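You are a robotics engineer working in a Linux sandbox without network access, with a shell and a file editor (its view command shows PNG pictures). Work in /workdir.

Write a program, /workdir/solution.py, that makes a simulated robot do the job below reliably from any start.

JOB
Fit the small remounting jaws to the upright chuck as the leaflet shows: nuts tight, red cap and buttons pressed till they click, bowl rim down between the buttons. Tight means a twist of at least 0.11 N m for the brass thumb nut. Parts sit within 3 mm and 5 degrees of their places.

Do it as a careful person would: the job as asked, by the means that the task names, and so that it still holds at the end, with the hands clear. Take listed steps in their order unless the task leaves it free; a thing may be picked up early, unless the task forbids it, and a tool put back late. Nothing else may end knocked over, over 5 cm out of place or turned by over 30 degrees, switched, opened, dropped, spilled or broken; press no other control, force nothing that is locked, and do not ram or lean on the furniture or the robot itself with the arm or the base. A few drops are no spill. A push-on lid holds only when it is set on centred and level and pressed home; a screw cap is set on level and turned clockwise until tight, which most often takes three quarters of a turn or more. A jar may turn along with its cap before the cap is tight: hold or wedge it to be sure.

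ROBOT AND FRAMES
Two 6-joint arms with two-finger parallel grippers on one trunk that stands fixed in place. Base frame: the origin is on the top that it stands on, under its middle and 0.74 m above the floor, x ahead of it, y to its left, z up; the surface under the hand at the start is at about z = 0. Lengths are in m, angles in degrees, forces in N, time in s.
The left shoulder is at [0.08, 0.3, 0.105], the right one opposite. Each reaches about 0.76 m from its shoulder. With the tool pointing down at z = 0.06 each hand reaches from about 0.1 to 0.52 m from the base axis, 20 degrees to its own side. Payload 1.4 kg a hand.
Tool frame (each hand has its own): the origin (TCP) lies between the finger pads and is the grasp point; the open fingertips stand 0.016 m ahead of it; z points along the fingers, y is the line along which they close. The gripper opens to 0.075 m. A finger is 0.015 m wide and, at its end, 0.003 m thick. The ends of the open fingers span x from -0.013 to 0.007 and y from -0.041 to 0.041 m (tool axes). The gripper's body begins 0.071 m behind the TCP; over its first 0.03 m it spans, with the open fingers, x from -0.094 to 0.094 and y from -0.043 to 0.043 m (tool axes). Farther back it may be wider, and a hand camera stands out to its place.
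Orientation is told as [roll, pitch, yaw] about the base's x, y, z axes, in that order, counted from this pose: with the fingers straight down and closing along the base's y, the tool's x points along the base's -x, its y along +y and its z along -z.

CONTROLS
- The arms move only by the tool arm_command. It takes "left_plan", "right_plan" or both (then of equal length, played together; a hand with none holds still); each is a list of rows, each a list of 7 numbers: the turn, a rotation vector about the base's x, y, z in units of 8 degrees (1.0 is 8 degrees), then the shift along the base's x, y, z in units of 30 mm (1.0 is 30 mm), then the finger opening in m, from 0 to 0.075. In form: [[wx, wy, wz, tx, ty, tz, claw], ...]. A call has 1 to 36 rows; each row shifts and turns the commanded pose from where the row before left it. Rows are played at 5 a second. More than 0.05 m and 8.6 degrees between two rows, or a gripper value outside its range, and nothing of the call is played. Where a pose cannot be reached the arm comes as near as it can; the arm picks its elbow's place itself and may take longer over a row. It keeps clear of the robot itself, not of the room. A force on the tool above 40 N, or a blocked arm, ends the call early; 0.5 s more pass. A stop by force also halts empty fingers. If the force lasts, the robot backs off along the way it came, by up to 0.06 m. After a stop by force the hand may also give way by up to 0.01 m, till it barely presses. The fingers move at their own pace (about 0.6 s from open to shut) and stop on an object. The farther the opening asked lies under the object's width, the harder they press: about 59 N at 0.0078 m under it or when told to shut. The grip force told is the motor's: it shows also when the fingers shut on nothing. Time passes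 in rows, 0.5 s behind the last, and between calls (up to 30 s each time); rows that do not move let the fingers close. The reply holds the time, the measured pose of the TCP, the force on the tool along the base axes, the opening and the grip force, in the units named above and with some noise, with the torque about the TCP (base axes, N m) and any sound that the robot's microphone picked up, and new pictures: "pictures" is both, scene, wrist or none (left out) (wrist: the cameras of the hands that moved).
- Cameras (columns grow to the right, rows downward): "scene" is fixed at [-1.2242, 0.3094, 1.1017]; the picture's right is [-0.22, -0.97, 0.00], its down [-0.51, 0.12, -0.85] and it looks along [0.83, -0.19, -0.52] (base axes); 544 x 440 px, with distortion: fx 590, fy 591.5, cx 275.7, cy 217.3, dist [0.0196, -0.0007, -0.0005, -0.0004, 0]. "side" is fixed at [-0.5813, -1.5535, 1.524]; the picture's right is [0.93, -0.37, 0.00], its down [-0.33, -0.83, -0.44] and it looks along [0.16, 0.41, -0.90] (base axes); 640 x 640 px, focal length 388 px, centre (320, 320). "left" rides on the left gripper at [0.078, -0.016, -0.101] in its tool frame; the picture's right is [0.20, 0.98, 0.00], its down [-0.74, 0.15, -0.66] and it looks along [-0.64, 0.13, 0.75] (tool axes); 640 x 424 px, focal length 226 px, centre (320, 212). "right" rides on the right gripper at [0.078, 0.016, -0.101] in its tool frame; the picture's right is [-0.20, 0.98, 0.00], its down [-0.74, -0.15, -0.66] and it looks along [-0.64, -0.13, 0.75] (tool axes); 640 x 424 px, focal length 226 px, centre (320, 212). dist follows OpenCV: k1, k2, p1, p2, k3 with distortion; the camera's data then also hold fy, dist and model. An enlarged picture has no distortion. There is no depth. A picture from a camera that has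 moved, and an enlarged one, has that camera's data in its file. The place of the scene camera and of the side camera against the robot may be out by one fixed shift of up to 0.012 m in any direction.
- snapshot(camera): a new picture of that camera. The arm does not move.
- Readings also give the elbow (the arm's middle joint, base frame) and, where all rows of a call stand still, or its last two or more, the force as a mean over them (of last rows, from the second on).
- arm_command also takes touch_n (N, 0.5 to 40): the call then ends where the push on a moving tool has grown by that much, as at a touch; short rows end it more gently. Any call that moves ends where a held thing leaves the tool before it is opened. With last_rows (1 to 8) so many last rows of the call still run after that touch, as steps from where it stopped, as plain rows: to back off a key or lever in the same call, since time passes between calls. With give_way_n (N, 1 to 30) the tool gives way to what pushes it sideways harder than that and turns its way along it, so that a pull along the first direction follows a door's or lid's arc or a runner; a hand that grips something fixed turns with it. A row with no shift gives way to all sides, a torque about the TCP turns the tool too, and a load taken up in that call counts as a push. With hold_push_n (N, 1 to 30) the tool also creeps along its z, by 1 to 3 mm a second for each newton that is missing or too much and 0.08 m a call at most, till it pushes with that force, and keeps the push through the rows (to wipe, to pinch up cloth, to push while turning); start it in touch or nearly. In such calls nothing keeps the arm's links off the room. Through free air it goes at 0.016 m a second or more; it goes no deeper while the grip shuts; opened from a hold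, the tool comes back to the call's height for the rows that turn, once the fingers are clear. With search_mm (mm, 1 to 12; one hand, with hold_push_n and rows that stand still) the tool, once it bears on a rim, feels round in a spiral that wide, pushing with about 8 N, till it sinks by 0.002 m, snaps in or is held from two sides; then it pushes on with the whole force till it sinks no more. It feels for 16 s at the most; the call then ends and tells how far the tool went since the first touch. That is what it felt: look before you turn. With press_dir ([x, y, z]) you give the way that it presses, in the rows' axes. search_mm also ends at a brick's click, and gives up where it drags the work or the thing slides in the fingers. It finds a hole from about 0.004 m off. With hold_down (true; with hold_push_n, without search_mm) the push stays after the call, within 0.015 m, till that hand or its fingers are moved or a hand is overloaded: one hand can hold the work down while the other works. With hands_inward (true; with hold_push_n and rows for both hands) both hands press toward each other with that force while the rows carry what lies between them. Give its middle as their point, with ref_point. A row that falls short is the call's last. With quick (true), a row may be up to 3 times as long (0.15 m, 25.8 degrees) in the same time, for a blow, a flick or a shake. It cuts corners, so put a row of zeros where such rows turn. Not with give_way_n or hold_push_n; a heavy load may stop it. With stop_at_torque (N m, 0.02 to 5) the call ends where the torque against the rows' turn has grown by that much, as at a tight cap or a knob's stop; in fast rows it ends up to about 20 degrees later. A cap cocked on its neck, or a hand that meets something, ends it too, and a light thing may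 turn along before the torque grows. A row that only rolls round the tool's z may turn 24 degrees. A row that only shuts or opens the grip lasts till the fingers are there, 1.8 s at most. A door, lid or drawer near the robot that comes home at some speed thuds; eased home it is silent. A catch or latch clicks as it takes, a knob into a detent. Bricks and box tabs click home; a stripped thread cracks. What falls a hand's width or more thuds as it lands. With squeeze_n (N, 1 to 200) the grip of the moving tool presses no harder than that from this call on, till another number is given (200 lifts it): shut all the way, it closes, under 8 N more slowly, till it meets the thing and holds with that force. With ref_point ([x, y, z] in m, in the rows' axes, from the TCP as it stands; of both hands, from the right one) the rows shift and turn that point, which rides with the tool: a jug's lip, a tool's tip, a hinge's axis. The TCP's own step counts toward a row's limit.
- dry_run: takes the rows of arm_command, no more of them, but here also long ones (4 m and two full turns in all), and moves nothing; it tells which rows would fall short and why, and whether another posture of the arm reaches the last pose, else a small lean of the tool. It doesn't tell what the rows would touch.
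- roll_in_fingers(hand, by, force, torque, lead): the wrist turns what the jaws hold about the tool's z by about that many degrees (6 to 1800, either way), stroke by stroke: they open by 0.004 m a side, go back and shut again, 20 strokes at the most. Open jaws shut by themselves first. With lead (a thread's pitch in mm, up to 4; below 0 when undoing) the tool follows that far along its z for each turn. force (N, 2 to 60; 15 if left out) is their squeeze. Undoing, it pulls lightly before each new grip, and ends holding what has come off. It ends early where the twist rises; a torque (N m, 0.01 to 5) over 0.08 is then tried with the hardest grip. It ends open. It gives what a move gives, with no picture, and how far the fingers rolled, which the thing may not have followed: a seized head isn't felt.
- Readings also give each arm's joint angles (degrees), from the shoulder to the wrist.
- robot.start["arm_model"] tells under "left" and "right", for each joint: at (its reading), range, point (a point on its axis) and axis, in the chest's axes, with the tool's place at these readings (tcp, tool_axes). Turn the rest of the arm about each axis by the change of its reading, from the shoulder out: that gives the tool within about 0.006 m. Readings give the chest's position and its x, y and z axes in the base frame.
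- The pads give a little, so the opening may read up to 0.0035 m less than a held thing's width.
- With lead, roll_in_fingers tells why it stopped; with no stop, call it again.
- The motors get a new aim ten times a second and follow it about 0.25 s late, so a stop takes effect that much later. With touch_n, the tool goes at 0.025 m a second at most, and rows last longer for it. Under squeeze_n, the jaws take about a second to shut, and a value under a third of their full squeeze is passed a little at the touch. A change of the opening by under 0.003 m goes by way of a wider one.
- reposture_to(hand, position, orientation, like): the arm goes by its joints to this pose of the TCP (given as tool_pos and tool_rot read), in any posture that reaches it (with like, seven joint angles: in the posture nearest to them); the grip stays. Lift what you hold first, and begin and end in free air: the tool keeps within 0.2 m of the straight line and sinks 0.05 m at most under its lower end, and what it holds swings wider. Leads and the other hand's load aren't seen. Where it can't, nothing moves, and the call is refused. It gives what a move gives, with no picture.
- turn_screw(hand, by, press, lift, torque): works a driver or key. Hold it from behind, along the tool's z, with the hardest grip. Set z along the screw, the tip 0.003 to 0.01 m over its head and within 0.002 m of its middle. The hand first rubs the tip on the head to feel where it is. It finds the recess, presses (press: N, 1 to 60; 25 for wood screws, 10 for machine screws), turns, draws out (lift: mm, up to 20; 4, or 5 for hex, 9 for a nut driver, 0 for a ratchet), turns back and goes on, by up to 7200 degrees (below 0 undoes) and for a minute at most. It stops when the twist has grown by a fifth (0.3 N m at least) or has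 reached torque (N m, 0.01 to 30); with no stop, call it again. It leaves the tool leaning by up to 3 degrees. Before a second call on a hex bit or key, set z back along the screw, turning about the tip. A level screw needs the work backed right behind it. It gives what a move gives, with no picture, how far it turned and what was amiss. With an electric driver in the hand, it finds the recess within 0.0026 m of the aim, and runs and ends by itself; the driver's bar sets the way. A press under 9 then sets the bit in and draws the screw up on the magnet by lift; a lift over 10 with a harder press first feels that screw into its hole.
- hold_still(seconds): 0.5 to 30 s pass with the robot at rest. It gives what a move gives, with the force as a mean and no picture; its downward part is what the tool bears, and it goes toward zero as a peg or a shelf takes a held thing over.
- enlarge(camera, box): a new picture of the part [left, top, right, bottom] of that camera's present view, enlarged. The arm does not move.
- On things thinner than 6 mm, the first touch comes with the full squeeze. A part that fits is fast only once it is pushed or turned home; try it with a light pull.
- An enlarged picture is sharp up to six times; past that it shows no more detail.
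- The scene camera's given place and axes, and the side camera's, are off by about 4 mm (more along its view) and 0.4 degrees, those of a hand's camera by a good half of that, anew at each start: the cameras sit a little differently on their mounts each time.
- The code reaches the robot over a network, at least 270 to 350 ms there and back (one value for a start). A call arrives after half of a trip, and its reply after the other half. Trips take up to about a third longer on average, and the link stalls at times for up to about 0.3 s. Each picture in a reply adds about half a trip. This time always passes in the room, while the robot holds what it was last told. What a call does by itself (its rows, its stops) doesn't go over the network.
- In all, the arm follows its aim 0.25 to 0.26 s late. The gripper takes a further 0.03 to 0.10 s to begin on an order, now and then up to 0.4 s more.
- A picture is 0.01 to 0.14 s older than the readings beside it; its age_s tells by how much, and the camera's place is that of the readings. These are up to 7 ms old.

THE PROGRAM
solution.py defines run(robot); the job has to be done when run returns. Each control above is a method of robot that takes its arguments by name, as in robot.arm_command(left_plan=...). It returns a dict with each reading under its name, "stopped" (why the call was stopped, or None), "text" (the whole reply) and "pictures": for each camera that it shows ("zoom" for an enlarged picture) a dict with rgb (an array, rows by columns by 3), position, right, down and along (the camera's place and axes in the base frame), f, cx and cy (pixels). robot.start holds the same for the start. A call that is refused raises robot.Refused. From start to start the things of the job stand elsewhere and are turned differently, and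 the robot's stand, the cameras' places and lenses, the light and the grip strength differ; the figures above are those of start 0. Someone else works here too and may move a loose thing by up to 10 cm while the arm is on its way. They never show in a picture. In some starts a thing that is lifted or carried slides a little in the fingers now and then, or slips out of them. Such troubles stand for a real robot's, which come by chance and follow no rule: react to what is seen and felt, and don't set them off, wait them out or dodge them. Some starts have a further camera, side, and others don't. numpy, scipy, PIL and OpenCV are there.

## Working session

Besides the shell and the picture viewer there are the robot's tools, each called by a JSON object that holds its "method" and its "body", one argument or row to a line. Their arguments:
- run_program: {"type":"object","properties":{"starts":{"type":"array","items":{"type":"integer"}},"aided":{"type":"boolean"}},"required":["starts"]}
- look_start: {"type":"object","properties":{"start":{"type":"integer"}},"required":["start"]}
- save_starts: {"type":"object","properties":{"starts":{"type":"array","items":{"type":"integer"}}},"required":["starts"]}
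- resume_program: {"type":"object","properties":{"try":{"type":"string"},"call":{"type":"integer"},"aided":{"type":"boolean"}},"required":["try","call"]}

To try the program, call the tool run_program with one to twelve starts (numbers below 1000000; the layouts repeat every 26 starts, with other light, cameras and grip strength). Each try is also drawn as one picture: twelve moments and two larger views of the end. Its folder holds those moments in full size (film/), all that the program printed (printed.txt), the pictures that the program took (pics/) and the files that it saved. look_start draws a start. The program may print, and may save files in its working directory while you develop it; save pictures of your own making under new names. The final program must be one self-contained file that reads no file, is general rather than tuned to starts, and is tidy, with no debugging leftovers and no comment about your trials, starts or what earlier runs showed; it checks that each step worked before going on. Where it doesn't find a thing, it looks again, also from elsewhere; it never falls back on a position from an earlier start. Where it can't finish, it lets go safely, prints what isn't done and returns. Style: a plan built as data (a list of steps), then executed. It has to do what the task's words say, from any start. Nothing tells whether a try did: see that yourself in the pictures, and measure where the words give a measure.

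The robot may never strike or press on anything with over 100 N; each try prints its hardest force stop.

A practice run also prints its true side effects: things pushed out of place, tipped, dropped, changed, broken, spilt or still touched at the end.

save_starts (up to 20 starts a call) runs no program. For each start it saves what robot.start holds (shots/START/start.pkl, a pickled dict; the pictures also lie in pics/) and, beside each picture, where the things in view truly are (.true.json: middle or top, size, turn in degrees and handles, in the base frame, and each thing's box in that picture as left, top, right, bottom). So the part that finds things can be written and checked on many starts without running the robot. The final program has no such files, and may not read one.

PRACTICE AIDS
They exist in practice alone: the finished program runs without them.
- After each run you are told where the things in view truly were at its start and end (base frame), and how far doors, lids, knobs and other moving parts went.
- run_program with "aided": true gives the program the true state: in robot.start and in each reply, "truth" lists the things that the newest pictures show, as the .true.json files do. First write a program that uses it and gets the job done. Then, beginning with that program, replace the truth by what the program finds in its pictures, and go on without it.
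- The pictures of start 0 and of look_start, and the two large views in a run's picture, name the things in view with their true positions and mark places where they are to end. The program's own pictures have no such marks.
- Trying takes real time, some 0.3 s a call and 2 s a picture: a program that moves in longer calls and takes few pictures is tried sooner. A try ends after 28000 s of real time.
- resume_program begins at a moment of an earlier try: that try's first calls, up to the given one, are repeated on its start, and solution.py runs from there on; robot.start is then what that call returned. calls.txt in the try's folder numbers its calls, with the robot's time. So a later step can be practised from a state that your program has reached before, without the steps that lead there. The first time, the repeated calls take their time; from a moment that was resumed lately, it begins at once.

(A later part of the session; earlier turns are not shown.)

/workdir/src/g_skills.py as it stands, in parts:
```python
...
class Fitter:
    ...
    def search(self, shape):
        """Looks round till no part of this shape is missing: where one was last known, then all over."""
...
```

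```bash
cd /workdir; ls runs/034_start21 | head -80; grep -n "PICK\|PUT\|TROUBLE\|<<" runs/034_start21/log.txt | cut -c1-220 | head -60
```

```text
calls.txt
dropped_605.pkl
film
film.png
log.txt
m0024_lined.jpg
m0030_put.jpg
m0050_lined.jpg
m0056_put.jpg
m0080_lined.jpg
m0094_lined.jpg
m0124_lined.jpg
m0138_lined.jpg
m0152_lined.jpg
m0162_lined.jpg
m0170_lined.jpg
m0184_lined.jpg
m0198_lined.jpg
m0212_lined.jpg
m0227_lined.jpg
m0237_lined.jpg
m0245_lined.jpg
m0259_lined.jpg
m0273_lined.jpg
m0287_lined.jpg
m0295_lined.jpg
m0309_lined.jpg
m0324_lined.jpg
m0336_lined.jpg
m0350_lined.jpg
m0360_lined.jpg
m0366_lined.jpg
m0380_lined.jpg
m0386_lined.jpg
m0400_lined.jpg
m0419_lined.jpg
m0433_lined.jpg
m0445_lined.jpg
m0459_lined.jpg
m0466_put.jpg
m0482_lined.jpg
m0488_put.jpg
m0606_view.jpg
m0607_view.jpg
m0608_view.jpg
m0609_view.jpg
m0611_view.jpg
m0612_view.jpg
m0613_view.jpg
m0614_view.jpg
m0615_view.jpg
m0616_view.jpg
m0618_view.jpg
m0619_view.jpg
m0621_view.jpg
m0622_view.jpg
pics
printed.txt
solution.py
step_quarter_12.pkl
trouble0095.pkl
trouble0109.pkl
trouble0216.pkl
trouble0313.pkl
trouble0404.pkl
view0606_left.pkl
view0607_left.pkl
view0608_left.pkl
view0609_left.pkl
view0611_right.pkl
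view0612_right.pkl
view0613_right.pkl
view0614_right.pkl
view0615_right.pkl
view0616_right.pkl
view0618_left.pkl
view0619_left.pkl
view0621_right.pkl
view0622_right.pkl
36:  69.2 #12 PICK right quarter [ 320. -291.    6.] tilt 5 q [ -5.   3.  36. -42.  -3. -59.] real 93
41:  83.5 #19 PUT right [ 301. -103.   72.]
53: 101.5 #30 PICK right quarter [427.  76.   6.] tilt 20 q [ 43.  55. -43. -28.  15.  45.] real 143
58: 116.8 #37 PUT right [ 301. -103.   72.]
82: 144.1 #56 PICK left quarter [  62. -164.    6.] tilt 20 q [-83.  36.  -9. -38. -18. -47.] real 217
89: 169.2 #67 PUT left [ 301. -103.   72.]
125: 218.2 #95    << ['left hand out of reach, approached as far as the arm can: row 3 (row 3: joint 4 at its end (1 is at the shoulder); short by 0.009 m and 3.0 degrees)']
126: 218.2 #95 TROUBLE the left hand stopped: out of reach
127: 220.3 #97 PUT left [ 302. -104.   72.]
143: 238.5 #109    << ['stopped in row 2 (left hand): the arm was blocked; the commanded pose is now the measured one']
144: 238.5 #109 TROUBLE the left hand stopped: stopped in row 2 (left hand): the arm was blocked; the commanded pose is now the measured one
145: 240.9 #111 PUT left [ 302. -105.   72.]
270: 382.8 #216 TROUBLE a quarter doesn't go into its place
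271: 384.9 #218 PUT left [ 302. -104.   72.]
381: 516.7 #313 TROUBLE a quarter doesn't go into its place
382: 518.9 #315 PUT left [ 303. -104.   72.]
483: 646.0 #404 TROUBLE a quarter doesn't go into its place
484: 648.1 #406 PUT left [ 303. -104.   72.]
557: 727.2 #466 PICK right quarter [ 442. -287.    6.] tilt 5 q [ -4.  26.   6. -33.  -3. -90.] real 1287
562: 749.1 #474 PUT right [ 302. -104.   72.]
577: 773.0 #488 PICK right cap [260.  29.  23.] tilt 5 q [ 58.  30.  -4. -31.   2.   3.] real 1350
585: 791.5 #497 PICK right nut [213.  65.  25.] tilt 5 q [ 67.  33.  -8. -30.   1.  -5.] real 1376
592: 808.4 #505 PICK right nut [207. 107.  25.] tilt 5 q [ 70.  42. -23. -24.   2.   6.] real 1400
599: 826.3 #514    << ['heard: thud']
601: 826.3 #514 PICK right nut [202. 148.  25.] tilt 12 q [ 72.  44. -28. -29.   2.   4.] real 1425
609: 844.6 #524    << ['heard: thud']
611: 844.6 #524 PICK right nut [196. 190.  25.] tilt 20 q [ 74.  45. -29. -37.   2.   2.] real 1448
618: 859.6 #532 PICK right button [296.  76.  21.] tilt 5 q [ 58.  45. -28. -22.   2.   4.] real 1469
625: 878.1 #540 PICK right button [254.  71.  21.] tilt 5 q [ 62.  38. -17. -27.   2.  -0.] real 1497
632: 894.9 #548 PICK right button [290. 118.  21.] tilt 12 q [ 61.  46. -30. -29.   2.   1.] real 1522
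640: 912.5 #557 PICK right button [249. 112.  21.] tilt 12 q [ 65.  39. -19. -33.   1.  -3.] real 1548
648: 930.8 #566 PICK left button [285. 160.  21.] tilt 12 q [-30.   1.  34. -45.  -2.   3.] real 1573
655: 954.4 #576    << ['heard: thud']
657: 954.4 #576 PICK left button [243. 154.  21.] tilt 12 q [-37.  -6.  40. -44.  -4.  -5.] real 1601
666: 972.0 #586 PICK left button [279. 201.  21.] tilt 12 q [-23.  -4.  38. -44.  -4.  -4.] real 1626
673: 989.6 #595    << ['heard: thud']
675: 989.6 #595 PICK left button [238. 196.  21.] tilt 5 q [-29.  -5.  39. -38.  -2.   2.] real 1651
683:1008.6 #605    << ['heard: thud']
```

```bash
cd /workdir; sed -n 82,175p runs/034_start21/log.txt | cut -c1-200
```

```text
 144.1 #56 PICK left quarter [  62. -164.    6.] tilt 20 q [-83.  36.  -9. -38. -18. -47.] real 217
 159.3 #61   look l quarter True q0.94 n158 [ 0.36  0.22 -0.3   0.6   0.26  0.21]
 162.0 #62   steer miss [-0.8  -0.21  0.05  1.27 -2.23  7.38] dq [ 0.08 -0.62 -0.62  0.4   0.1  -0.06] lead [ 0.08  0.9   0.76 -1.05 -0.4  -0.35] F [-1.0, -0.1, 0.3]
 163.5 #63   steer miss [-0.55  0.07 -0.2  -1.13 -2.1   2.88] dq [-0.12 -0.2  -0.27 -0.05 -0.15 -0.04] lead [-0.22  0.77  0.7  -0.88 -0.22  0.44] F [0.7, -0.9, 0.9]
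 164.8 #64   steer miss [0.48 0.04 0.17 0.42 2.25 0.32] dq [ 0.08 -0.07  0.    0.53  0.04  0.08] lead [ 0.02  0.78  0.62 -0.08  0.57  0.34] F [0.3, 1.4, 0.6]
 166.7 #66   look l quarter True q0.94 n120 [ 0.18  0.    0.95  0.02  0.27 -0.77]
 169.2 #67   held [-0.38 -0.39 -0.5  -1.76  0.98  1.8 ] op 0.0581
 169.2 #67 PUT left [ 301. -103.   72.]
 176.2 #70   hold True q0.17 n21 [-0.33  0.72 -7.47 -3.19 -3.88  0.08] op 0.0576
 176.2 #70   look l chuck True q0.83 n216 [-0.51 -0.59  0.63  7.43  0.79  0.8 ]
 176.2 #70   aim tip [-96.78   0.84  45.66] lean 15.9
 180.2 #72   hold True q0.21 n27 [ 0.14  0.42 20.28 -1.21 -7.82  0.02] op 0.0588
 180.2 #72   look l chuck True q0.80 n162 [-0.19 -0.59  0.53  7.05 -1.47 -1.06]
 180.2 #72   aim tip [-84.76   6.38  42.86] lean 14.1
 182.4 #74   hold True q0.18 n24 [ 0.38 -0.33 -7.11 -4.13 -4.74 -0.03] op 0.0588
 182.4 #74   look l chuck True q0.82 n163 [-0.06 -0.4   0.41  4.    0.1  -0.14]
 182.4 #74   aim tip [-86.74   5.68  43.84] lean 9.5
 184.5 #76   hold True q0.22 n29 [-0.17  0.43 -4.21 -3.81 -2.88  0.01] op 0.0588
 184.5 #76   look l chuck True q0.51 n100 [-0.12 -0.24  0.11  3.51  0.07  0.27]
 184.5 #76   aim tip [-88.21   5.74  43.77] lean 5.4
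 187.2 #78   hold True q0.19 n25 [-0.44  0.46 -4.68 -3.33 -3.37  0.15] op 0.0587
 187.2 #78   look l chuck True q0.83 n165 [ 0.15  0.27 -0.24 -5.85  2.72  0.6 ]
 187.2 #78   aim tip [-103.4    10.71   47.41] lean 7.9
 189.2 #80   hold True q0.17 n23 [ 0.38  0.06 -5.69 -2.7  -2.89 -0.11] op 0.0587
 189.2 #80   look l chuck True q0.84 n169 [ 0.04  0.19 -0.6  -3.93 -0.91  0.44]
 189.2 #80   aim tip [-92.37  13.97  50.57] lean 12.8
 196.7 #82   press 3 F [-8.17, -2.79, 8.11] off [   0.09   28.06 -143.27   19.37   33.89]
 198.5 #83   press 7 F [-8.14, -1.63, 10.23] off [  -0.17   28.46 -143.15   19.69   33.06]
 206.4 #86   hold True q0.22 n29 [ -0.18  -0.49 -12.92  -4.34  -0.35  -0.33] op 0.0585
 206.4 #86   look l chuck True q0.52 n131 [ 0.26  0.08 -0.38  1.55  1.97  1.03]
 206.4 #86   aim tip [-131.8    -3.21   25.07] lean 23.7
 208.9 #88   hold True q0.21 n28 [  0.42  -0.31 -13.47  -2.7   -2.14  -0.07] op 0.0585
 208.9 #88   look l chuck True q0.61 n181 [-0.13 -0.05 -0.17  2.82  0.08  0.42]
 208.9 #88   aim tip [-133.12   -3.75   22.46] lean 14.0
 211.2 #90   hold True q0.21 n28 [  0.56  -0.34 -21.47   3.25   1.78   0.21] op 0.0585
 211.2 #90   look l chuck True q0.67 n200 [-0.49  0.42  0.21  1.86  0.28  0.41]
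 211.2 #90   aim tip [-136.07   -0.22   20.43] lean 8.2
 213.5 #92   hold True q0.22 n31 [  0.63  -0.31 -21.8    3.11   2.01   0.  ] op 0.0585
 213.5 #92   look l chuck True q0.68 n171 [-0.54  0.3   0.11  1.45 -0.04  1.52]
 213.5 #92   aim tip [-132.     15.2    30.75] lean 16.7
 215.9 #94   hold True q0.31 n40 [ -0.56   0.84 -20.94  -2.63   0.86   0.1 ] op 0.0585
 215.9 #94   look l chuck True q0.62 n258 [-0.1   0.46 -0.42 -1.76  0.42 -1.02]
 215.9 #94   aim tip [-96.81  12.42  83.85] lean 30.4
 218.2 #95    << ['left hand out of reach, approached as far as the arm can: row 3 (row 3: joint 4 at its end (1 is at the shoulder); short by 0.009 m and 3.0 degrees)']
 218.2 #95 TROUBLE the left hand stopped: out of reach
 220.3 #97 PUT left [ 302. -104.   72.]
 225.8 #100   hold True q0.18 n24 [-0.05 -0.49 -3.9  -4.08 -4.74 -0.3 ] op 0.0585
 225.8 #100   look l chuck True q0.70 n139 [-0.63  0.23  0.28  1.77 -1.7  -0.95]
 225.8 #100   aim tip [-73.65  16.96  48.66] lean 12.3
 229.9 #102   hold True q0.33 n43 [  0.77   0.2  -16.33  -0.87   1.52   0.55] op 0.0588
 229.9 #102   look l chuck True q0.54 n113 [-0.18 -0.22  0.33  3.46 -1.76 -0.33]
 229.9 #102   aim tip [-74.92  23.8   34.64] lean 13.7
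 231.9 #104   hold True q0.43 n55 [  0.67   0.24 -12.13   0.89   0.71   0.29] op 0.0587
 231.9 #104   look l chuck True q0.55 n140 [-0.17 -0.02  0.26  2.47 -0.95 -0.03]
 231.9 #104   aim tip [-79.41  29.87  26.61] lean 23.4
 234.0 #106   hold True q0.40 n52 [ 0.1  -0.06  1.32  0.96 -1.03 -0.04] op 0.0589
 234.0 #106   look l chuck True q0.59 n145 [-0.19 -0.05  0.26  2.46 -0.68  0.02]
 234.0 #106   aim tip [-79.24  30.26  26.78] lean 21.7
 236.0 #108   hold True q0.38 n49 [ 0.05  0.51  1.54 -1.66  1.06  0.41] op 0.0589
 236.0 #108   look l chuck True q0.59 n137 [-0.23  0.03  0.12  1.58 -0.61  0.08]
 236.0 #108   aim tip [-78.26  29.96  27.93] lean 21.5
 238.5 #109    << ['stopped in row 2 (left hand): the arm was blocked; the commanded pose is now the measured one']
 238.5 #109 TROUBLE the left hand stopped: stopped in row 2 (left hand): the arm was blocked; the commanded pose is now the measured one
 240.9 #111 PUT left [ 302. -105.   72.]
 246.2 #114   hold True q0.24 n31 [-0.14  1.03 14.28  0.23  0.09  0.13] op 0.0587
 246.2 #114   look l chuck True q0.56 n235 [-0.1  -0.07 -0.6  -4.71 -0.37  1.34]
 246.2 #114   aim tip [20.58 -6.05 24.94] lean 2.4
 248.8 #116   hold True q0.32 n41 [ 0.14  0.34  4.28 -1.88  0.97  0.09] op 0.0587
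 248.8 #116   look l chuck True q0.58 n239 [-0.09 -0.03 -0.3  -2.72 -0.89  0.46]
 248.8 #116   aim tip [ 1.32  1.23 23.76] lean 0.2
 250.9 #118   hold True q0.24 n31 [ 0.42  0.85 15.75 -1.88  3.14  0.4 ] op 0.0586
 250.9 #118   look l chuck True q0.56 n232 [ 0.02  0.07 -0.18 -0.41 -0.06 -0.06]
 250.9 #118   aim tip [ 0.31  0.3  23.85] lean 0.5
 253.0 #120   hold True q0.21 n27 [ 0.21  0.7  15.42 -2.09  3.25  0.28] op 0.0586
 253.0 #120   look l chuck True q0.55 n225 [ 0.01  0.01 -0.01  0.19  0.22 -0.05]
 253.0 #120   aim tip [-0.31 -0.32 24.19] lean 0.7
 255.0 #122   hold True q0.20 n25 [ 0.03  0.21 15.42 -1.31  2.39  0.28] op 0.0586
 255.0 #122   look l chuck True q0.55 n228 [ 0.04 -0.06 -0.02  0.22  0.15 -0.14]
 255.0 #122   aim tip [ 0.56  0.17 24.18] lean 0.4
 257.0 #124   hold True q0.22 n28 [ 0.08  0.47 15.52 -2.48  3.73  0.36] op 0.0585
 257.0 #124   look l chuck True q0.57 n234 [-0.03  0.05 -0.13 -0.57 -0.21 -0.06]
 257.0 #124   aim tip [ 0.19  0.04 24.25] lean 0.5
 261.8 #126   press 3 F [1.11, -0.8, 6.63] off [-1.68 -0.96  2.16 -4.16 15.5 ]
 263.8 #127   press 7 F [-0.65, 1.39, 8.4] off [-1.89 -1.21  2.52 -3.84 14.21]
 267.1 #130   hold True q0.22 n28 [-0.42  0.39  8.81 -0.32 -0.75 -0.31] op 0.0585
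 267.1 #130   look l chuck True q0.55 n232 [ 0.08 -0.01 -0.42 -2.32 -1.46 -0.31]
 267.1 #130   aim tip [ 1.22  0.68 28.84] lean 1.1
 269.1 #132   hold True q0.24 n30 [-0.49  0.43  8.46 -0.07 -1.28 -0.02] op 0.0585
 269.1 #132   look l chuck True q0.56 n239 [-0.19  0.05 -0.01 -0.41 -0.58  0.44]
 269.1 #132   aim tip [ 0.9  -0.67 30.95] lean 1.4
 271.2 #134   hold True q0.25 n32 [ 0.09 -0.09  8.27 -0.93 -0.49  0.1 ] op 0.0585
 271.2 #134   look l chuck True q0.54 n229 [-0.06  0.04 -0.1  -0.17  0.15  0.08]
 271.2 #134   aim tip [-0.84  0.42 30.09] lean 1.1
 273.2 #136   hold True q0.23 n29 [-0.29  0.36  8.42 -0.18 -1.14 -0.07] op 0.0585
```

```bash
cd /workdir; cat mont.py; cd runs/034_start21; python3 - <<'E'
from PIL import Image
ims=[Image.open(f) for f in ('m0080_lined.jpg','m0094_lined.jpg','m0124_lined.jpg')]
W=Image.new('RGB',(1280,424*3))
for i,im in enumerate(ims): W.paste(im,(0,424*i))
W.save('/workdir/v/a.jpg',quality=88)
E
```

```text
import sys,numpy as np,cv2
from PIL import Image
def mont(files,out,cols=2,sc=1.0,label=True,crop=None):
    ims=[]
    for f in files:
        im=np.array(Image.open(f).convert('RGB')) if isinstance(f,str) else f.copy()
        if crop: im=im[crop[1]:crop[3],crop[0]:crop[2]]
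        if sc!=1: im=cv2.resize(im,None,fx=sc,fy=sc,interpolation=cv2.INTER_AREA if sc<1 else cv2.INTER_CUBIC)
        im=np.ascontiguousarray(im)
        if label and isinstance(f,str): cv2.putText(im,f.split('/')[-1][:-4],(3,14),0,0.5,(255,255,0),1)
        ims.append(im)
    h=max(i.shape[0] for i in ims);w=max(i.shape[1] for i in ims)
    rows=(len(ims)+cols-1)//cols
    S=np.zeros((rows*h,cols*w,3),np.uint8)
    for k,i in enumerate(ims): S[k//cols*h:k//cols*h+i.shape[0],k%cols*w:k%cols*w+i.shape[1]]=i
    Image.fromarray(S).save(out)
if __name__=='__main__':
    mont(sys.argv[4:],sys.argv[1],int(sys.argv[2]),float(sys.argv[3]))
```

View /workdir/v/a.jpg

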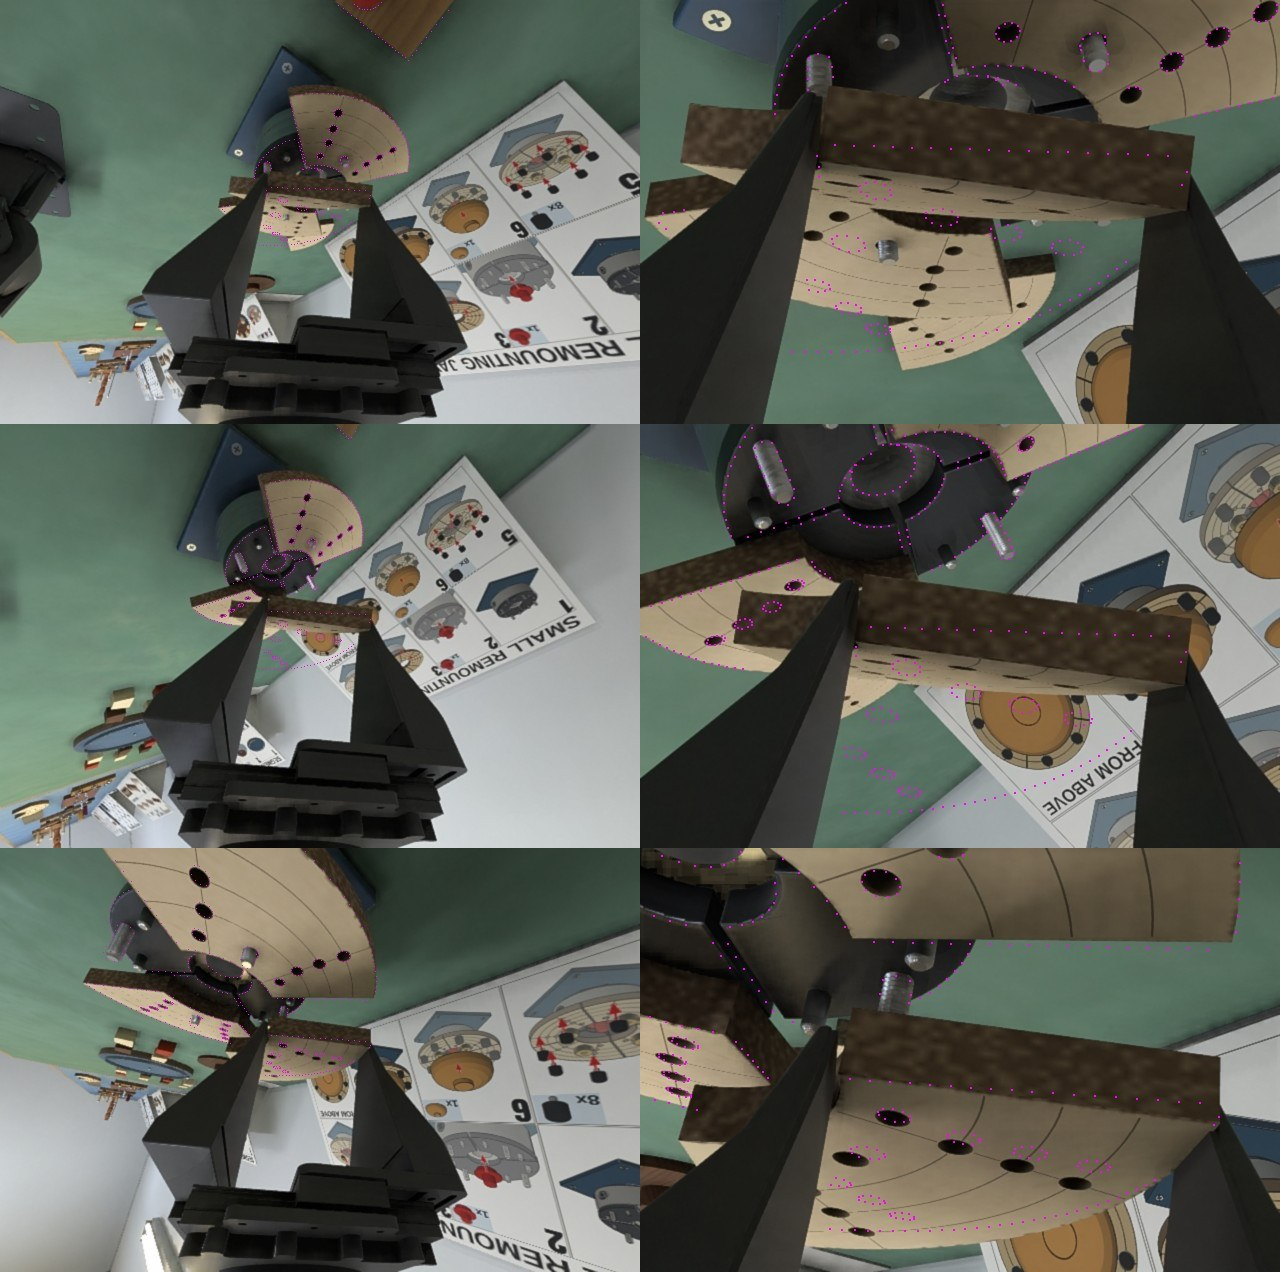

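```bash
cd /workdir; python3 - <<'E'
import glob,re,numpy as np,collections
Q=collections.defaultdict(list)
for fn in sorted(glob.glob('runs/02[68]_start*/log.txt')):
    sh=None
    for l in open(fn):
        m=re.search(r'PICK \w+ (\w+)',l)
        if m: sh=m.group(1)
        m=re.search(r'hold True q([\d.]+) n(\d+) \[(.*)\]',l)
        if m: Q[sh].append((float(m.group(1)),int(m.group(2)),*map(float,m.group(3).split()),fn[5:-8],l.split()[1]))
for sh,v in Q.items():
    a=np.array([r[:8] for r in v]);print(sh,len(a),'q pct',np.percentile(a[:,0],[0,1,5,25,50]).round(2),'n',np.percentile(a[:,1],[0,5,50]),'|rot|',np.percentile(abs(a[:,4]),[50,90,99,100]).round(1))
    for r in v:
        if r[0]<0.45 or abs(r[4])>6: print('    ',r)
E
```

```text
cap 98 q pct [0.66 0.71 0.84 0.89 0.96] n [25. 31. 37.] |rot| [0.1 0.4 0.6 1.2]
quarter 409 q pct [0.74 0.76 0.78 0.8  0.82] n [104.  112.4 134. ] |rot| [0.1 0.3 0.6 8.4]
     (0.81, 132, 1.21, 0.78, 8.41, 0.35, 1.42, -0.05, '026_start11', '#75')
nut 383 q pct [0.78 0.8  0.85 0.92 0.94] n [50. 55. 62.] |rot| [0.2 0.4 0.7 0.8]
button 945 q pct [0.63 0.67 0.83 0.95 1.  ] n [11. 15. 18.] |rot| [0.1 0.2 0.4 0.7]
bowl 101 q pct [0.45 0.48 0.5  0.56 0.61] n [47. 51. 64.] |rot| [0.2 1.1 1.2 1.3]
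```

```bash
cd /workdir; grep -h "TROUBLE" runs/02[468]_start*/log.txt | sed 's/^ *[0-9.]* #[0-9]* //' | cut -c1-110 | sort | uniq -c | sort -rn; grep -l "left the" runs/0*/log.txt; grep -H "left the" runs/0[12]*/log.txt | grep -v TROUBLE | cut -c1-200
```

```text
     45 TROUBLE the right hand doesn't get to its place
     30 TROUBLE the left hand doesn't get to its place
     21 TROUBLE the left hand can't get there
     15 TROUBLE the right hand can't get there
      9 TROUBLE a nut isn't down on its quarter
      9 TROUBLE a nut doesn't get tight
      6 TROUBLE a button is not where it was
      4 TROUBLE a quarter is not where it was
      3 TROUBLE a nut doesn't hold in its place
      2 TROUBLE the right hand stopped: stopped in row 4 (right hand): the force on the tool passed its limit at 40 N 
      1 TROUBLE the right hand stopped: stopped in row 8 (right hand): the held thing left the tool; the commanded pos
      1 TROUBLE the right hand stopped: stopped in row 3 (right hand): the force on the tool passed its limit at 40 N 
      1 TROUBLE the right hand stopped: stopped in row 13 (right hand): the held thing left the tool; the commanded po
      1 TROUBLE the right hand stopped: stopped in row 10 (right hand): the held thing left the tool; the commanded po
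      1 TROUBLE the left hand stopped: stopped in row 4 (left hand): the force on the tool passed its limit at 40 N (t
      1 TROUBLE a button doesn't go into its place
runs/023_start6/log.txt
runs/023_start7/log.txt
runs/024_start0/log.txt
runs/024_start10/log.txt
runs/024_start3/log.txt
runs/024_start4/log.txt
runs/024_start6/log.txt
runs/024_start7/log.txt
runs/026_start15/log.txt
runs/026_start2/log.txt
runs/034_start20/log.txt
runs/023_start6/log.txt: 240.0 #120    << ['stopped in row 2 (right hand): the held thing left the tool; the commanded pose is now the measured one']
runs/023_start7/log.txt: 322.0 #139    << ['stopped in row 11 (right hand): the held thing left the tool; the commanded pose is now the measured one']
runs/024_start0/log.txt: 559.9 #295    << ['stopped in row 12 (right hand): the held thing left the tool; the commanded pose is now the measured one']
runs/024_start0/log.txt: 572.6 #302    << ['stopped in row 8 (right hand): the held thing left the tool; the commanded pose is now the measured one']
runs/024_start0/log.txt: 583.3 #307    << ['stopped in row 8 (right hand): the held thing left the tool; the commanded pose is now the measured one']
runs/024_start0/log.txt: 596.8 #314    << ['stopped in row 8 (right hand): the held thing left the tool; the commanded pose is now the measured one']
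runs/024_start0/log.txt: 607.5 #319    << ['stopped in row 6 (right hand): the held thing left the tool; the commanded pose is now the measured one']
runs/024_start0/log.txt: 622.2 #327    << ['stopped in row 7 (right hand): the held thing left the tool; the commanded pose is now the measured one']
runs/024_start0/log.txt: 642.2 #337    << ['stopped in row 11 (right hand): the held thing left the tool; the commanded pose is now the measured one']
runs/024_start0/log.txt: 813.4 #421    << ['stopped in row 7 (right hand): the held thing left the tool; the commanded pose is now the measured one']
runs/024_start0/log.txt: 853.3 #443    << ['stopped in row 11 (right hand): the held thing left the tool; the commanded pose is now the measured one']
runs/024_start0/log.txt: 866.8 #451    << ['stopped in row 7 (right hand): the held thing left the tool; the commanded pose is now the measured one']
runs/024_start0/log.txt: 876.0 #455    << ['stopped in row 7 (right hand): the held thing left the tool; the commanded pose is now the measured one']
runs/024_start0/log.txt: 965.7 #497    << ['stopped in row 11 (right hand): the held thing left the tool; the commanded pose is now the measured one']
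runs/024_start0/log.txt: 976.0 #502    << ['stopped in row 6 (right hand): the held thing left the tool; the commanded pose is now the measured one']
runs/024_start0/log.txt: 985.4 #506    << ['stopped in row 8 (right hand): the held thing left the tool; the commanded pose is now the measured one']
runs/024_start0/log.txt:1006.6 #516    << ['stopped in row 9 (right hand): the held thing left the tool; the commanded pose is now the measured one']
runs/024_start0/log.txt:1035.9 #531    << ['stopped in row 8 (right hand): the held thing left the tool; the commanded pose is now the measured one']
runs/024_start0/log.txt:1049.6 #539    << ['stopped in row 7 (right hand): the held thing left the tool; the commanded pose is now the measured one']
runs/024_start0/log.txt:1062.4 #546    << ['stopped in row 6 (right hand): the held thing left the tool; the commanded pose is now the measured one']
runs/024_start0/log.txt:1097.2 #565    << ['stopped in row 10 (right hand): the held thing left the tool; the commanded pose is now the measured one']
runs/024_start0/log.txt:1111.0 #573    << ['stopped in row 10 (right hand): the held thing left the tool; the commanded pose is now the measured one']
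runs/024_start0/log.txt:1124.3 #581    << ['stopped in row 6 (right hand): the held thing left the tool; the commanded pose is now the measured one']
runs/024_start0/log.txt:1146.2 #591    << ['stopped in row 10 (right hand): the held thing left the tool; the commanded pose is now the measured one']
runs/024_start0/log.txt:1365.3 #698    << ['stopped in row 8 (right hand): the held thing left the tool; the commanded pose is now the measured one']
runs/024_start0/log.txt:1400.2 #716    << ['stopped in row 12 (right hand): the held thing left the tool; the commanded pose is now the measured one']
runs/024_start0/log.txt:1414.5 #724    << ['stopped in row 8 (right hand): the held thing left the tool; the commanded pose is now the measured one']
runs/024_start0/log.txt:1429.3 #732    << ['stopped in row 7 (right hand): the held thing left the tool; the commanded pose is now the measured one']
runs/024_start0/log.txt:1443.8 #740    << ['stopped in row 7 (right hand): the held thing left the tool; the commanded pose is now the measured one']
runs/024_start0/log.txt:1464.2 #750    << ['stopped in row 11 (right hand): the held thing left the tool; the commanded pose is now the measured one']
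runs/024_start0/log.txt:1488.0 #765    << ['stopped in row 6 (right hand): the held thing left the tool; the commanded pose is now the measured one']
runs/024_start0/log.txt:1502.5 #773    << ['stopped in row 7 (right hand): the held thing left the tool; the commanded pose is now the measured one']
runs/024_start0/log.txt:1516.4 #780    << ['stopped in row 8 (right hand): the held thing left the tool; the commanded pose is now the measured one']
runs/024_start0/log.txt:1527.6 #786    << ['stopped in row 6 (right hand): the held thing left the tool; the commanded pose is now the measured one']
runs/024_start0/log.txt:1668.2 #855    << ['stopped in row 11 (right hand): the held thing left the tool; the commanded pose is now the measured one']
runs/024_start0/log.txt:1705.4 #876    << ['stopped in row 11 (right hand): the held thing left the tool; the commanded pose is now the measured one']
runs/024_start0/log.txt:1716.2 #881    << ['stopped in row 11 (right hand): the held thing left the tool; the commanded pose is now the measured one']
runs/024_start0/log.txt:1727.2 #886    << ['stopped in row 11 (right hand): the held thing left the tool; the commanded pose is now the measured one']
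runs/024_start0/log.txt:1737.1 #891    << ['stopped in row 8 (right hand): the held thing left the tool; the commanded pose is now the measured one']
runs/024_start0/log.txt:1751.3 #899    << ['stopped in row 8 (right hand): the held thing left the tool; the commanded pose is now the measured one']
runs/024_start0/log.txt:1777.1 #915    << ['stopped in row 7 (right hand): the held thing left the tool; the commanded pose is now the measured one']
runs/024_start0/log.txt:1792.7 #923    << ['stopped in row 11 (right hand): the held thing left the tool; the commanded pose is now the measured one']
runs/024_start0/log.txt:1806.3 #931    << ['stopped in row 7 (right hand): the held thing left the tool; the commanded pose is now the measured one']
runs/024_start0/log.txt:1850.6 #955    << ['stopped in row 7 (right hand): the held thing left the tool; the commanded pose is now the measured one']
runs/024_start10/log.txt: 725.2 #374    << ['stopped in row 11 (right hand): the held thing left the tool; the commanded pose is now the measured one']
runs/024_start10/log.txt: 738.9 #382    << ['stopped in row 6 (right hand): the held thing left the tool; the commanded pose is now the measured one']
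runs/024_start10/log.txt: 781.5 #403    << ['stopped in row 11 (right hand): the held thing left the tool; the commanded pose is now the measured one']
runs/024_start10/log.txt: 794.5 #410    << ['stopped in row 7 (right hand): the held thing left the tool; the commanded pose is now the measured one']
runs/024_start10/log.txt: 829.2 #428    << ['stopped in row 8 (right hand): the held thing left the tool; the commanded pose is now the measured one']
runs/024_start10/log.txt: 897.4 #458    << ['stopped in row 6 (right hand): the held thing left the tool; the commanded pose is now the measured one']
runs/024_start10/log.txt: 911.4 #465    << ['stopped in row 8 (right hand): the held thing left the tool; the commanded pose is now the measured one']
runs/024_start10/log.txt: 939.5 #482    << ['stopped in row 9 (right hand): the held thing left the tool; the commanded pose is now the measured one']
runs/024_start10/log.txt: 953.9 #490    << ['stopped in row 7 (right hand): the held thing left the tool; the commanded pose is now the measured one']
runs/024_start10/log.txt: 966.1 #496    << ['stopped in row 7 (right hand): the held thing left the tool; the commanded pose is now the measured one']
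runs/024_start10/log.txt: 980.8 #504    << ['stopped in row 7 (right hand): the held thing left the tool; the commanded pose is now the measured one']
runs/024_start10/log.txt: 991.7 #509    << ['stopped in row 7 (right hand): the held thing left the tool; the commanded pose is now the measured one']
runs/024_start10/log.txt:1020.0 #525    << ['stopped in row 11 (right hand): the held thing left the tool; the commanded pose is now the measured one']
runs/024_start10/log.txt:1079.0 #563    << ['stopped in row 7 (right hand): the held thing left the tool; the commanded pose is now the measured one']
runs/024_start10/log.txt:1102.5 #575    << ['stopped in row 7 (right hand): the held thing left the tool; the commanded pose is now the measured one']
runs/024_start10/log.txt:1115.3 #582    << ['stopped in row 7 (right hand): the held thing left the tool; the commanded pose is now the measured one']
runs/024_start10/log.txt:1126.2 #587    << ['stopped in row 7 (right hand): the held thing left the tool; the commanded pose is now the measured one']
runs/024_start10/log.txt:1185.5 #619    << ['stopped in row 7 (right hand): the held thing left the tool; the commanded pose is now the measured one']
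runs/024_start10/log.txt:1334.9 #692    << ['stopped in row 11 (right hand): the held thing left the tool; the commanded pose is now the measured one']
runs/024_start10/log.txt:1348.6 #700    << ['stopped in row 8 (right hand): the held thing left the tool; the commanded pose is now the measured one']
runs/024_start10/log.txt:1362.7 #708    << ['stopped in row 8 (right hand): the held thing left the tool; the commanded pose is now the measured one']
runs/024_start10/log.txt:1373.1 #713    << ['stopped in row 8 (right hand): the held thing left the tool; the commanded pose is now the measured one']
runs/024_start10/log.txt:1419.8 #739    << ['stopped in row 7 (right hand): the held thing left the tool; the commanded pose is now the measured one']
runs/024_start10/log.txt:1432.1 #745    << ['stopped in row 6 (right hand): the held thing left the tool; the commanded pose is now the measured one']
runs/024_start10/log.txt:1462.6 #763    << ['stopped in row 11 (right hand): the held thing left the tool; the commanded pose is now the measured one']
runs/024_start3/log.txt: 701.2 #353    << ['stopped in row 10 (right hand): the held thing left the tool; the commanded pose is now the measured one']
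runs/024_start3/log.txt: 715.9 #361    << ['stopped in row 9 (right hand): the held thing left the tool; the commanded pose is now the measured one']
runs/024_start3/log.txt: 730.4 #369    << ['stopped in row 6 (right hand): the held thing left the tool; the commanded pose is now the measured one']
runs/024_start3/log.txt: 757.2 #384    << ['stopped in row 11 (right hand): the held thing left the tool; the commanded pose is now the measured one']
runs/024_start3/log.txt: 784.4 #399    << ['stopped in row 6 (right hand): the held thing left the tool; the commanded pose is now the measured one']
runs/024_start3/log.txt: 810.0 #414    << ['stopped in row 7 (right hand): the held thing left the tool; the commanded pose is now the measured one']
runs/024_start3/log.txt: 825.3 #422    << ['stopped in row 11 (right hand): the held thing left the tool; the commanded pose is now the measured one']
runs/024_start3/log.txt: 854.3 #439    << ['stopped in row 10 (right hand): the held thing left the tool; the commanded pose is now the measured one']
runs/024_start3/log.txt: 894.3 #461    << ['stopped in row 6 (right hand): the held thing left the tool; the commanded pose is now the measured one']
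runs/024_start3/log.txt: 909.3 #469    << ['stopped in row 10 (right hand): the held thing left the tool; the commanded pose is now the measured one']
runs/024_start3/log.txt: 922.4 #476    << ['stopped in row 10 (right hand): the held thing left the tool; the commanded pose is now the measured one']
runs/024_start3/log.txt: 933.5 #482    << ['stopped in row 6 (right hand): the held thing left the tool; the commanded pose is now the measured one']
runs/024_start3/log.txt: 974.3 #504    << ['stopped in row 9 (right hand): the held thing left the tool; the commanded pose is now the measured one']
runs/024_start3/log.txt: 999.7 #519    << ['stopped in row 9 (right hand): the held thing left the tool; the commanded pose is now the measured one']
runs/024_start3/log.txt:1011.2 #525    << ['stopped in row 9 (right hand): the held thing left the tool; the commanded pose is now the measured one']
runs/024_start3/log.txt:1159.8 #595    << ['stopped in row 8 (right hand): the held thing left the tool; the commanded pose is now the measured one']
runs/024_start3/log.txt:1174.2 #602    << ['stopped in row 12 (right hand): the held thing left the tool; the commanded pose is now the measured one']
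runs/024_start3/log.txt:1217.2 #625    << ['stopped in row 9 (right hand): the held thing left the tool; the commanded pose is now the measured one']
runs/024_start3/log.txt:1301.1 #672    << ['stopped in row 10 (right hand): the held thing left the tool; the commanded pose is now the measured one']
runs/024_start3/log.txt:1356.5 #705    << ['stopped in row 6 (right hand): the held thing left the tool; the commanded pose is now the measured one']
runs/024_start3/log.txt:1497.1 #773    << ['stopped in row 10 (right hand): the held thing left the tool; the commanded pose is now the measured one']
< truncated lines 118-199 >
... (right hand): the held thing left the tool; the commanded pose is now the measured one']
runs/024_start6/log.txt:1523.1 #802    << ['stopped in row 8 (right hand): the held thing left the tool; the commanded pose is now the measured one']
runs/024_start6/log.txt:1537.3 #810    << ['stopped in row 7 (right hand): the held thing left the tool; the commanded pose is now the measured one']
runs/024_start6/log.txt:1550.2 #817    << ['stopped in row 8 (right hand): the held thing left the tool; the commanded pose is now the measured one']
runs/024_start6/log.txt:1562.2 #823    << ['stopped in row 9 (right hand): the held thing left the tool; the commanded pose is now the measured one']
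runs/024_start6/log.txt:1575.9 #831    << ['stopped in row 7 (right hand): the held thing left the tool; the commanded pose is now the measured one']
runs/024_start6/log.txt:1622.9 #858    << ['stopped in row 7 (right hand): the held thing left the tool; the commanded pose is now the measured one']
runs/024_start6/log.txt:1633.9 #863    << ['stopped in row 7 (right hand): the held thing left the tool; the commanded pose is now the measured one']
runs/024_start6/log.txt:1644.4 #868    << ['stopped in row 7 (right hand): the held thing left the tool; the commanded pose is now the measured one']
runs/024_start6/log.txt:1658.3 #876    << ['stopped in row 8 (right hand): the held thing left the tool; the commanded pose is now the measured one']
runs/024_start6/log.txt:1672.5 #884    << ['stopped in row 7 (right hand): the held thing left the tool; the commanded pose is now the measured one']
runs/024_start6/log.txt:1686.7 #892    << ['stopped in row 7 (right hand): the held thing left the tool; the commanded pose is now the measured one']
runs/024_start6/log.txt:1697.0 #897    << ['stopped in row 7 (right hand): the held thing left the tool; the commanded pose is now the measured one']
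runs/024_start6/log.txt:1711.1 #905    << ['stopped in row 7 (right hand): the held thing left the tool; the commanded pose is now the measured one']
runs/024_start6/log.txt:1721.7 #910    << ['stopped in row 7 (right hand): the held thing left the tool; the commanded pose is now the measured one']
runs/024_start6/log.txt:1731.9 #915    << ['stopped in row 7 (right hand): the held thing left the tool; the commanded pose is now the measured one']
runs/024_start6/log.txt:1741.0 #919    << ['stopped in row 7 (right hand): the held thing left the tool; the commanded pose is now the measured one']
runs/024_start6/log.txt:1753.0 #925    << ['stopped in row 8 (right hand): the held thing left the tool; the commanded pose is now the measured one']
runs/024_start6/log.txt:1767.2 #933    << ['stopped in row 7 (right hand): the held thing left the tool; the commanded pose is now the measured one']
runs/024_start6/log.txt:1781.9 #941    << ['stopped in row 7 (right hand): the held thing left the tool; the commanded pose is now the measured one']
runs/024_start6/log.txt:1792.5 #946    << ['stopped in row 7 (right hand): the held thing left the tool; the commanded pose is now the measured one']
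runs/024_start6/log.txt:1812.8 #957    << ['stopped in row 7 (right hand): the held thing left the tool; the commanded pose is now the measured one']
runs/024_start7/log.txt: 937.9 #471    << ['stopped in row 7 (right hand): the held thing left the tool; the commanded pose is now the measured one']
runs/024_start7/log.txt: 950.4 #477    << ['stopped in row 8 (right hand): the held thing left the tool; the commanded pose is now the measured one']
runs/024_start7/log.txt: 960.9 #482    << ['stopped in row 6 (right hand): the held thing left the tool; the commanded pose is now the measured one']
runs/024_start7/log.txt: 987.2 #497    << ['stopped in row 7 (right hand): the held thing left the tool; the commanded pose is now the measured one']
runs/024_start7/log.txt:1001.6 #505    << ['stopped in row 7 (right hand): the held thing left the tool; the commanded pose is now the measured one']
runs/024_start7/log.txt:1015.4 #512    << ['stopped in row 7 (right hand): the held thing left the tool; the commanded pose is now the measured one']
runs/024_start7/log.txt:1029.0 #519    << ['stopped in row 7 (right hand): the held thing left the tool; the commanded pose is now the measured one']
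runs/024_start7/log.txt:1043.9 #527    << ['stopped in row 6 (right hand): the held thing left the tool; the commanded pose is now the measured one']
runs/024_start7/log.txt:1059.2 #535    << ['stopped in row 7 (right hand): the held thing left the tool; the commanded pose is now the measured one']
runs/024_start7/log.txt:1073.0 #542    << ['stopped in row 7 (right hand): the held thing left the tool; the commanded pose is now the measured one']
runs/024_start7/log.txt:1086.8 #549    << ['stopped in row 8 (right hand): the held thing left the tool; the commanded pose is now the measured one']
runs/024_start7/log.txt:1097.6 #554    << ['stopped in row 7 (right hand): the held thing left the tool; the commanded pose is now the measured one']
runs/024_start7/log.txt:1109.4 #560    << ['stopped in row 7 (right hand): the held thing left the tool; the commanded pose is now the measured one']
runs/024_start7/log.txt:1120.5 #565    << ['stopped in row 7 (right hand): the held thing left the tool; the commanded pose is now the measured one']
runs/024_start7/log.txt:1147.7 #581    << ['stopped in row 7 (right hand): the held thing left the tool; the commanded pose is now the measured one']
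runs/024_start7/log.txt:1162.4 #589    << ['stopped in row 7 (right hand): the held thing left the tool; the commanded pose is now the measured one']
runs/024_start7/log.txt:1188.2 #604    << ['stopped in row 7 (right hand): the held thing left the tool; the commanded pose is now the measured one']
runs/024_start7/log.txt:1201.4 #611    << ['stopped in row 7 (right hand): the held thing left the tool; the commanded pose is now the measured one']
runs/024_start7/log.txt:1215.8 #618    << ['stopped in row 10 (right hand): the held thing left the tool; the commanded pose is now the measured one']
runs/024_start7/log.txt:1243.0 #634    << ['stopped in row 10 (right hand): the held thing left the tool; the commanded pose is now the measured one']
runs/024_start7/log.txt:1253.5 #639    << ['stopped in row 10 (right hand): the held thing left the tool; the commanded pose is now the measured one']
runs/024_start7/log.txt:1267.1 #647    << ['stopped in row 6 (right hand): the held thing left the tool; the commanded pose is now the measured one']
runs/024_start7/log.txt:1279.9 #653    << ['stopped in row 10 (right hand): the held thing left the tool; the commanded pose is now the measured one']
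runs/024_start7/log.txt:1466.1 #750    << ['stopped in row 7 (right hand): the held thing left the tool; the commanded pose is now the measured one']
runs/024_start7/log.txt:1494.1 #767    << ['stopped in row 7 (right hand): the held thing left the tool; the commanded pose is now the measured one']
runs/024_start7/log.txt:1508.2 #775    << ['stopped in row 6 (right hand): the held thing left the tool; the commanded pose is now the measured one']
runs/024_start7/log.txt:1521.0 #782    << ['stopped in row 7 (right hand): the held thing left the tool; the commanded pose is now the measured one']
runs/024_start7/log.txt:1535.2 #790    << ['stopped in row 7 (right hand): the held thing left the tool; the commanded pose is now the measured one']
runs/024_start7/log.txt:1549.6 #798    << ['stopped in row 7 (right hand): the held thing left the tool; the commanded pose is now the measured one']
runs/024_start7/log.txt:1563.3 #806    << ['stopped in row 6 (right hand): the held thing left the tool; the commanded pose is now the measured one']
runs/024_start7/log.txt:1575.7 #813    << ['stopped in row 7 (right hand): the held thing left the tool; the commanded pose is now the measured one']
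runs/024_start7/log.txt:1588.4 #820    << ['stopped in row 7 (right hand): the held thing left the tool; the commanded pose is now the measured one']
runs/024_start7/log.txt:1602.6 #828    << ['stopped in row 7 (right hand): the held thing left the tool; the commanded pose is now the measured one']
runs/024_start7/log.txt:1613.8 #834    << ['stopped in row 7 (right hand): the held thing left the tool; the commanded pose is now the measured one']
runs/024_start7/log.txt:1626.5 #841    << ['stopped in row 7 (right hand): the held thing left the tool; the commanded pose is now the measured one']
runs/024_start7/log.txt:1640.4 #849    << ['stopped in row 7 (right hand): the held thing left the tool; the commanded pose is now the measured one']
runs/024_start7/log.txt:1650.7 #854    << ['stopped in row 9 (right hand): the held thing left the tool; the commanded pose is now the measured one']
runs/024_start7/log.txt:1660.5 #859    << ['stopped in row 7 (right hand): the held thing left the tool; the commanded pose is now the measured one']
runs/024_start7/log.txt:1687.9 #876    << ['stopped in row 6 (right hand): the held thing left the tool; the commanded pose is now the measured one']
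runs/024_start7/log.txt:1697.7 #881    << ['stopped in row 7 (right hand): the held thing left the tool; the commanded pose is now the measured one']
runs/024_start7/log.txt:1707.2 #886    << ['stopped in row 7 (right hand): the held thing left the tool; the commanded pose is now the measured one']
runs/024_start7/log.txt:1754.5 #914    << ['stopped in row 8 (right hand): the held thing left the tool; the commanded pose is now the measured one']
runs/024_start7/log.txt:1768.1 #922    << ['stopped in row 6 (right hand): the held thing left the tool; the commanded pose is now the measured one']
runs/024_start7/log.txt:1782.4 #930    << ['stopped in row 8 (right hand): the held thing left the tool; the commanded pose is now the measured one']
runs/024_start7/log.txt:1811.0 #948    << ['stopped in row 6 (right hand): the held thing left the tool; the commanded pose is now the measured one']
runs/024_start7/log.txt:1831.7 #959    << ['stopped in row 6 (right hand): the held thing left the tool; the commanded pose is now the measured one']
runs/024_start7/log.txt:1846.1 #967    << ['stopped in row 8 (right hand): the held thing left the tool; the commanded pose is now the measured one']
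runs/024_start7/log.txt:1854.4 #971    << ['stopped in row 8 (right hand): the held thing left the tool; the commanded pose is now the measured one']
runs/024_start7/log.txt:1867.6 #979    << ['stopped in row 6 (right hand): the held thing left the tool; the commanded pose is now the measured one']
runs/024_start7/log.txt:1877.5 #984    << ['stopped in row 8 (right hand): the held thing left the tool; the commanded pose is now the measured one']
runs/024_start7/log.txt:1890.9 #992    << ['stopped in row 6 (right hand): the held thing left the tool; the commanded pose is now the measured one']
runs/024_start7/log.txt:1901.5 #998    << ['stopped in row 6 (right hand): the held thing left the tool; the commanded pose is now the measured one']
runs/024_start7/log.txt:1930.3 #1015    << ['stopped in row 7 (right hand): the held thing left the tool; the commanded pose is now the measured one']
runs/024_start7/log.txt:1965.4 #1035    << ['stopped in row 8 (right hand): the held thing left the tool; the commanded pose is now the measured one']
runs/024_start7/log.txt:1973.6 #1039    << ['stopped in row 8 (right hand): the held thing left the tool; the commanded pose is now the measured one']
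runs/024_start7/log.txt:1986.7 #1047    << ['stopped in row 7 (right hand): the held thing left the tool; the commanded pose is now the measured one']
runs/024_start7/log.txt:1996.4 #1052    << ['stopped in row 8 (right hand): the held thing left the tool; the commanded pose is now the measured one']
runs/024_start7/log.txt:2027.8 #1071    << ['stopped in row 7 (right hand): the held thing left the tool; the commanded pose is now the measured one']
runs/024_start7/log.txt:2041.0 #1079    << ['stopped in row 7 (right hand): the held thing left the tool; the commanded pose is now the measured one']
runs/024_start7/log.txt:2048.8 #1083    << ['stopped in row 7 (right hand): the held thing left the tool; the commanded pose is now the measured one']
runs/024_start7/log.txt:2074.1 #1098    << ['stopped in row 7 (right hand): the held thing left the tool; the commanded pose is now the measured one']
runs/024_start7/log.txt:2087.4 #1106    << ['stopped in row 7 (right hand): the held thing left the tool; the commanded pose is now the measured one']
runs/024_start7/log.txt:2096.9 #1111    << ['stopped in row 6 (right hand): the held thing left the tool; the commanded pose is now the measured one']
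runs/024_start7/log.txt:2125.3 #1128    << ['stopped in row 6 (right hand): the held thing left the tool; the commanded pose is now the measured one']
runs/024_start7/log.txt:2137.0 #1135    << ['stopped in row 6 (right hand): the held thing left the tool; the commanded pose is now the measured one']
runs/024_start7/log.txt:2149.0 #1142    << ['stopped in row 6 (right hand): the held thing left the tool; the commanded pose is now the measured one']
runs/024_start7/log.txt:2158.1 #1147    << ['stopped in row 6 (right hand): the held thing left the tool; the commanded pose is now the measured one']
runs/024_start7/log.txt:2170.8 #1155    << ['stopped in row 6 (right hand): the held thing left the tool; the commanded pose is now the measured one']
runs/024_start7/log.txt:2180.6 #1160    << ['stopped in row 7 (right hand): the held thing left the tool; the commanded pose is now the measured one']
runs/024_start7/log.txt:2191.5 #1166    << ['stopped in row 7 (right hand): the held thing left the tool; the commanded pose is now the measured one']
runs/024_start7/log.txt:2220.7 #1184    << ['stopped in row 6 (right hand): the held thing left the tool; the commanded pose is now the measured one']
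runs/024_start7/log.txt:2228.4 #1188    << ['stopped in row 6 (right hand): the held thing left the tool; the commanded pose is now the measured one']
runs/024_start7/log.txt:2242.3 #1196    << ['stopped in row 7 (right hand): the held thing left the tool; the commanded pose is now the measured one']
runs/024_start7/log.txt:2255.1 #1204    << ['stopped in row 7 (right hand): the held thing left the tool; the commanded pose is now the measured one']
runs/024_start7/log.txt:2267.3 #1211    << ['stopped in row 7 (right hand): the held thing left the tool; the commanded pose is now the measured one']
runs/026_start15/log.txt: 179.6 #87    << ['stopped in row 13 (right hand): the held thing left the tool; the commanded pose is now the measured one']
runs/026_start2/log.txt: 121.5 #43    << ['heard: thud', 'stopped in row 10 (right hand): the held thing left the tool; the commanded pose is now the measured one']
runs/026_start2/log.txt: 301.2 #156    << ['stopped in row 8 (right hand): the held thing left the tool; the commanded pose is now the measured one']
```

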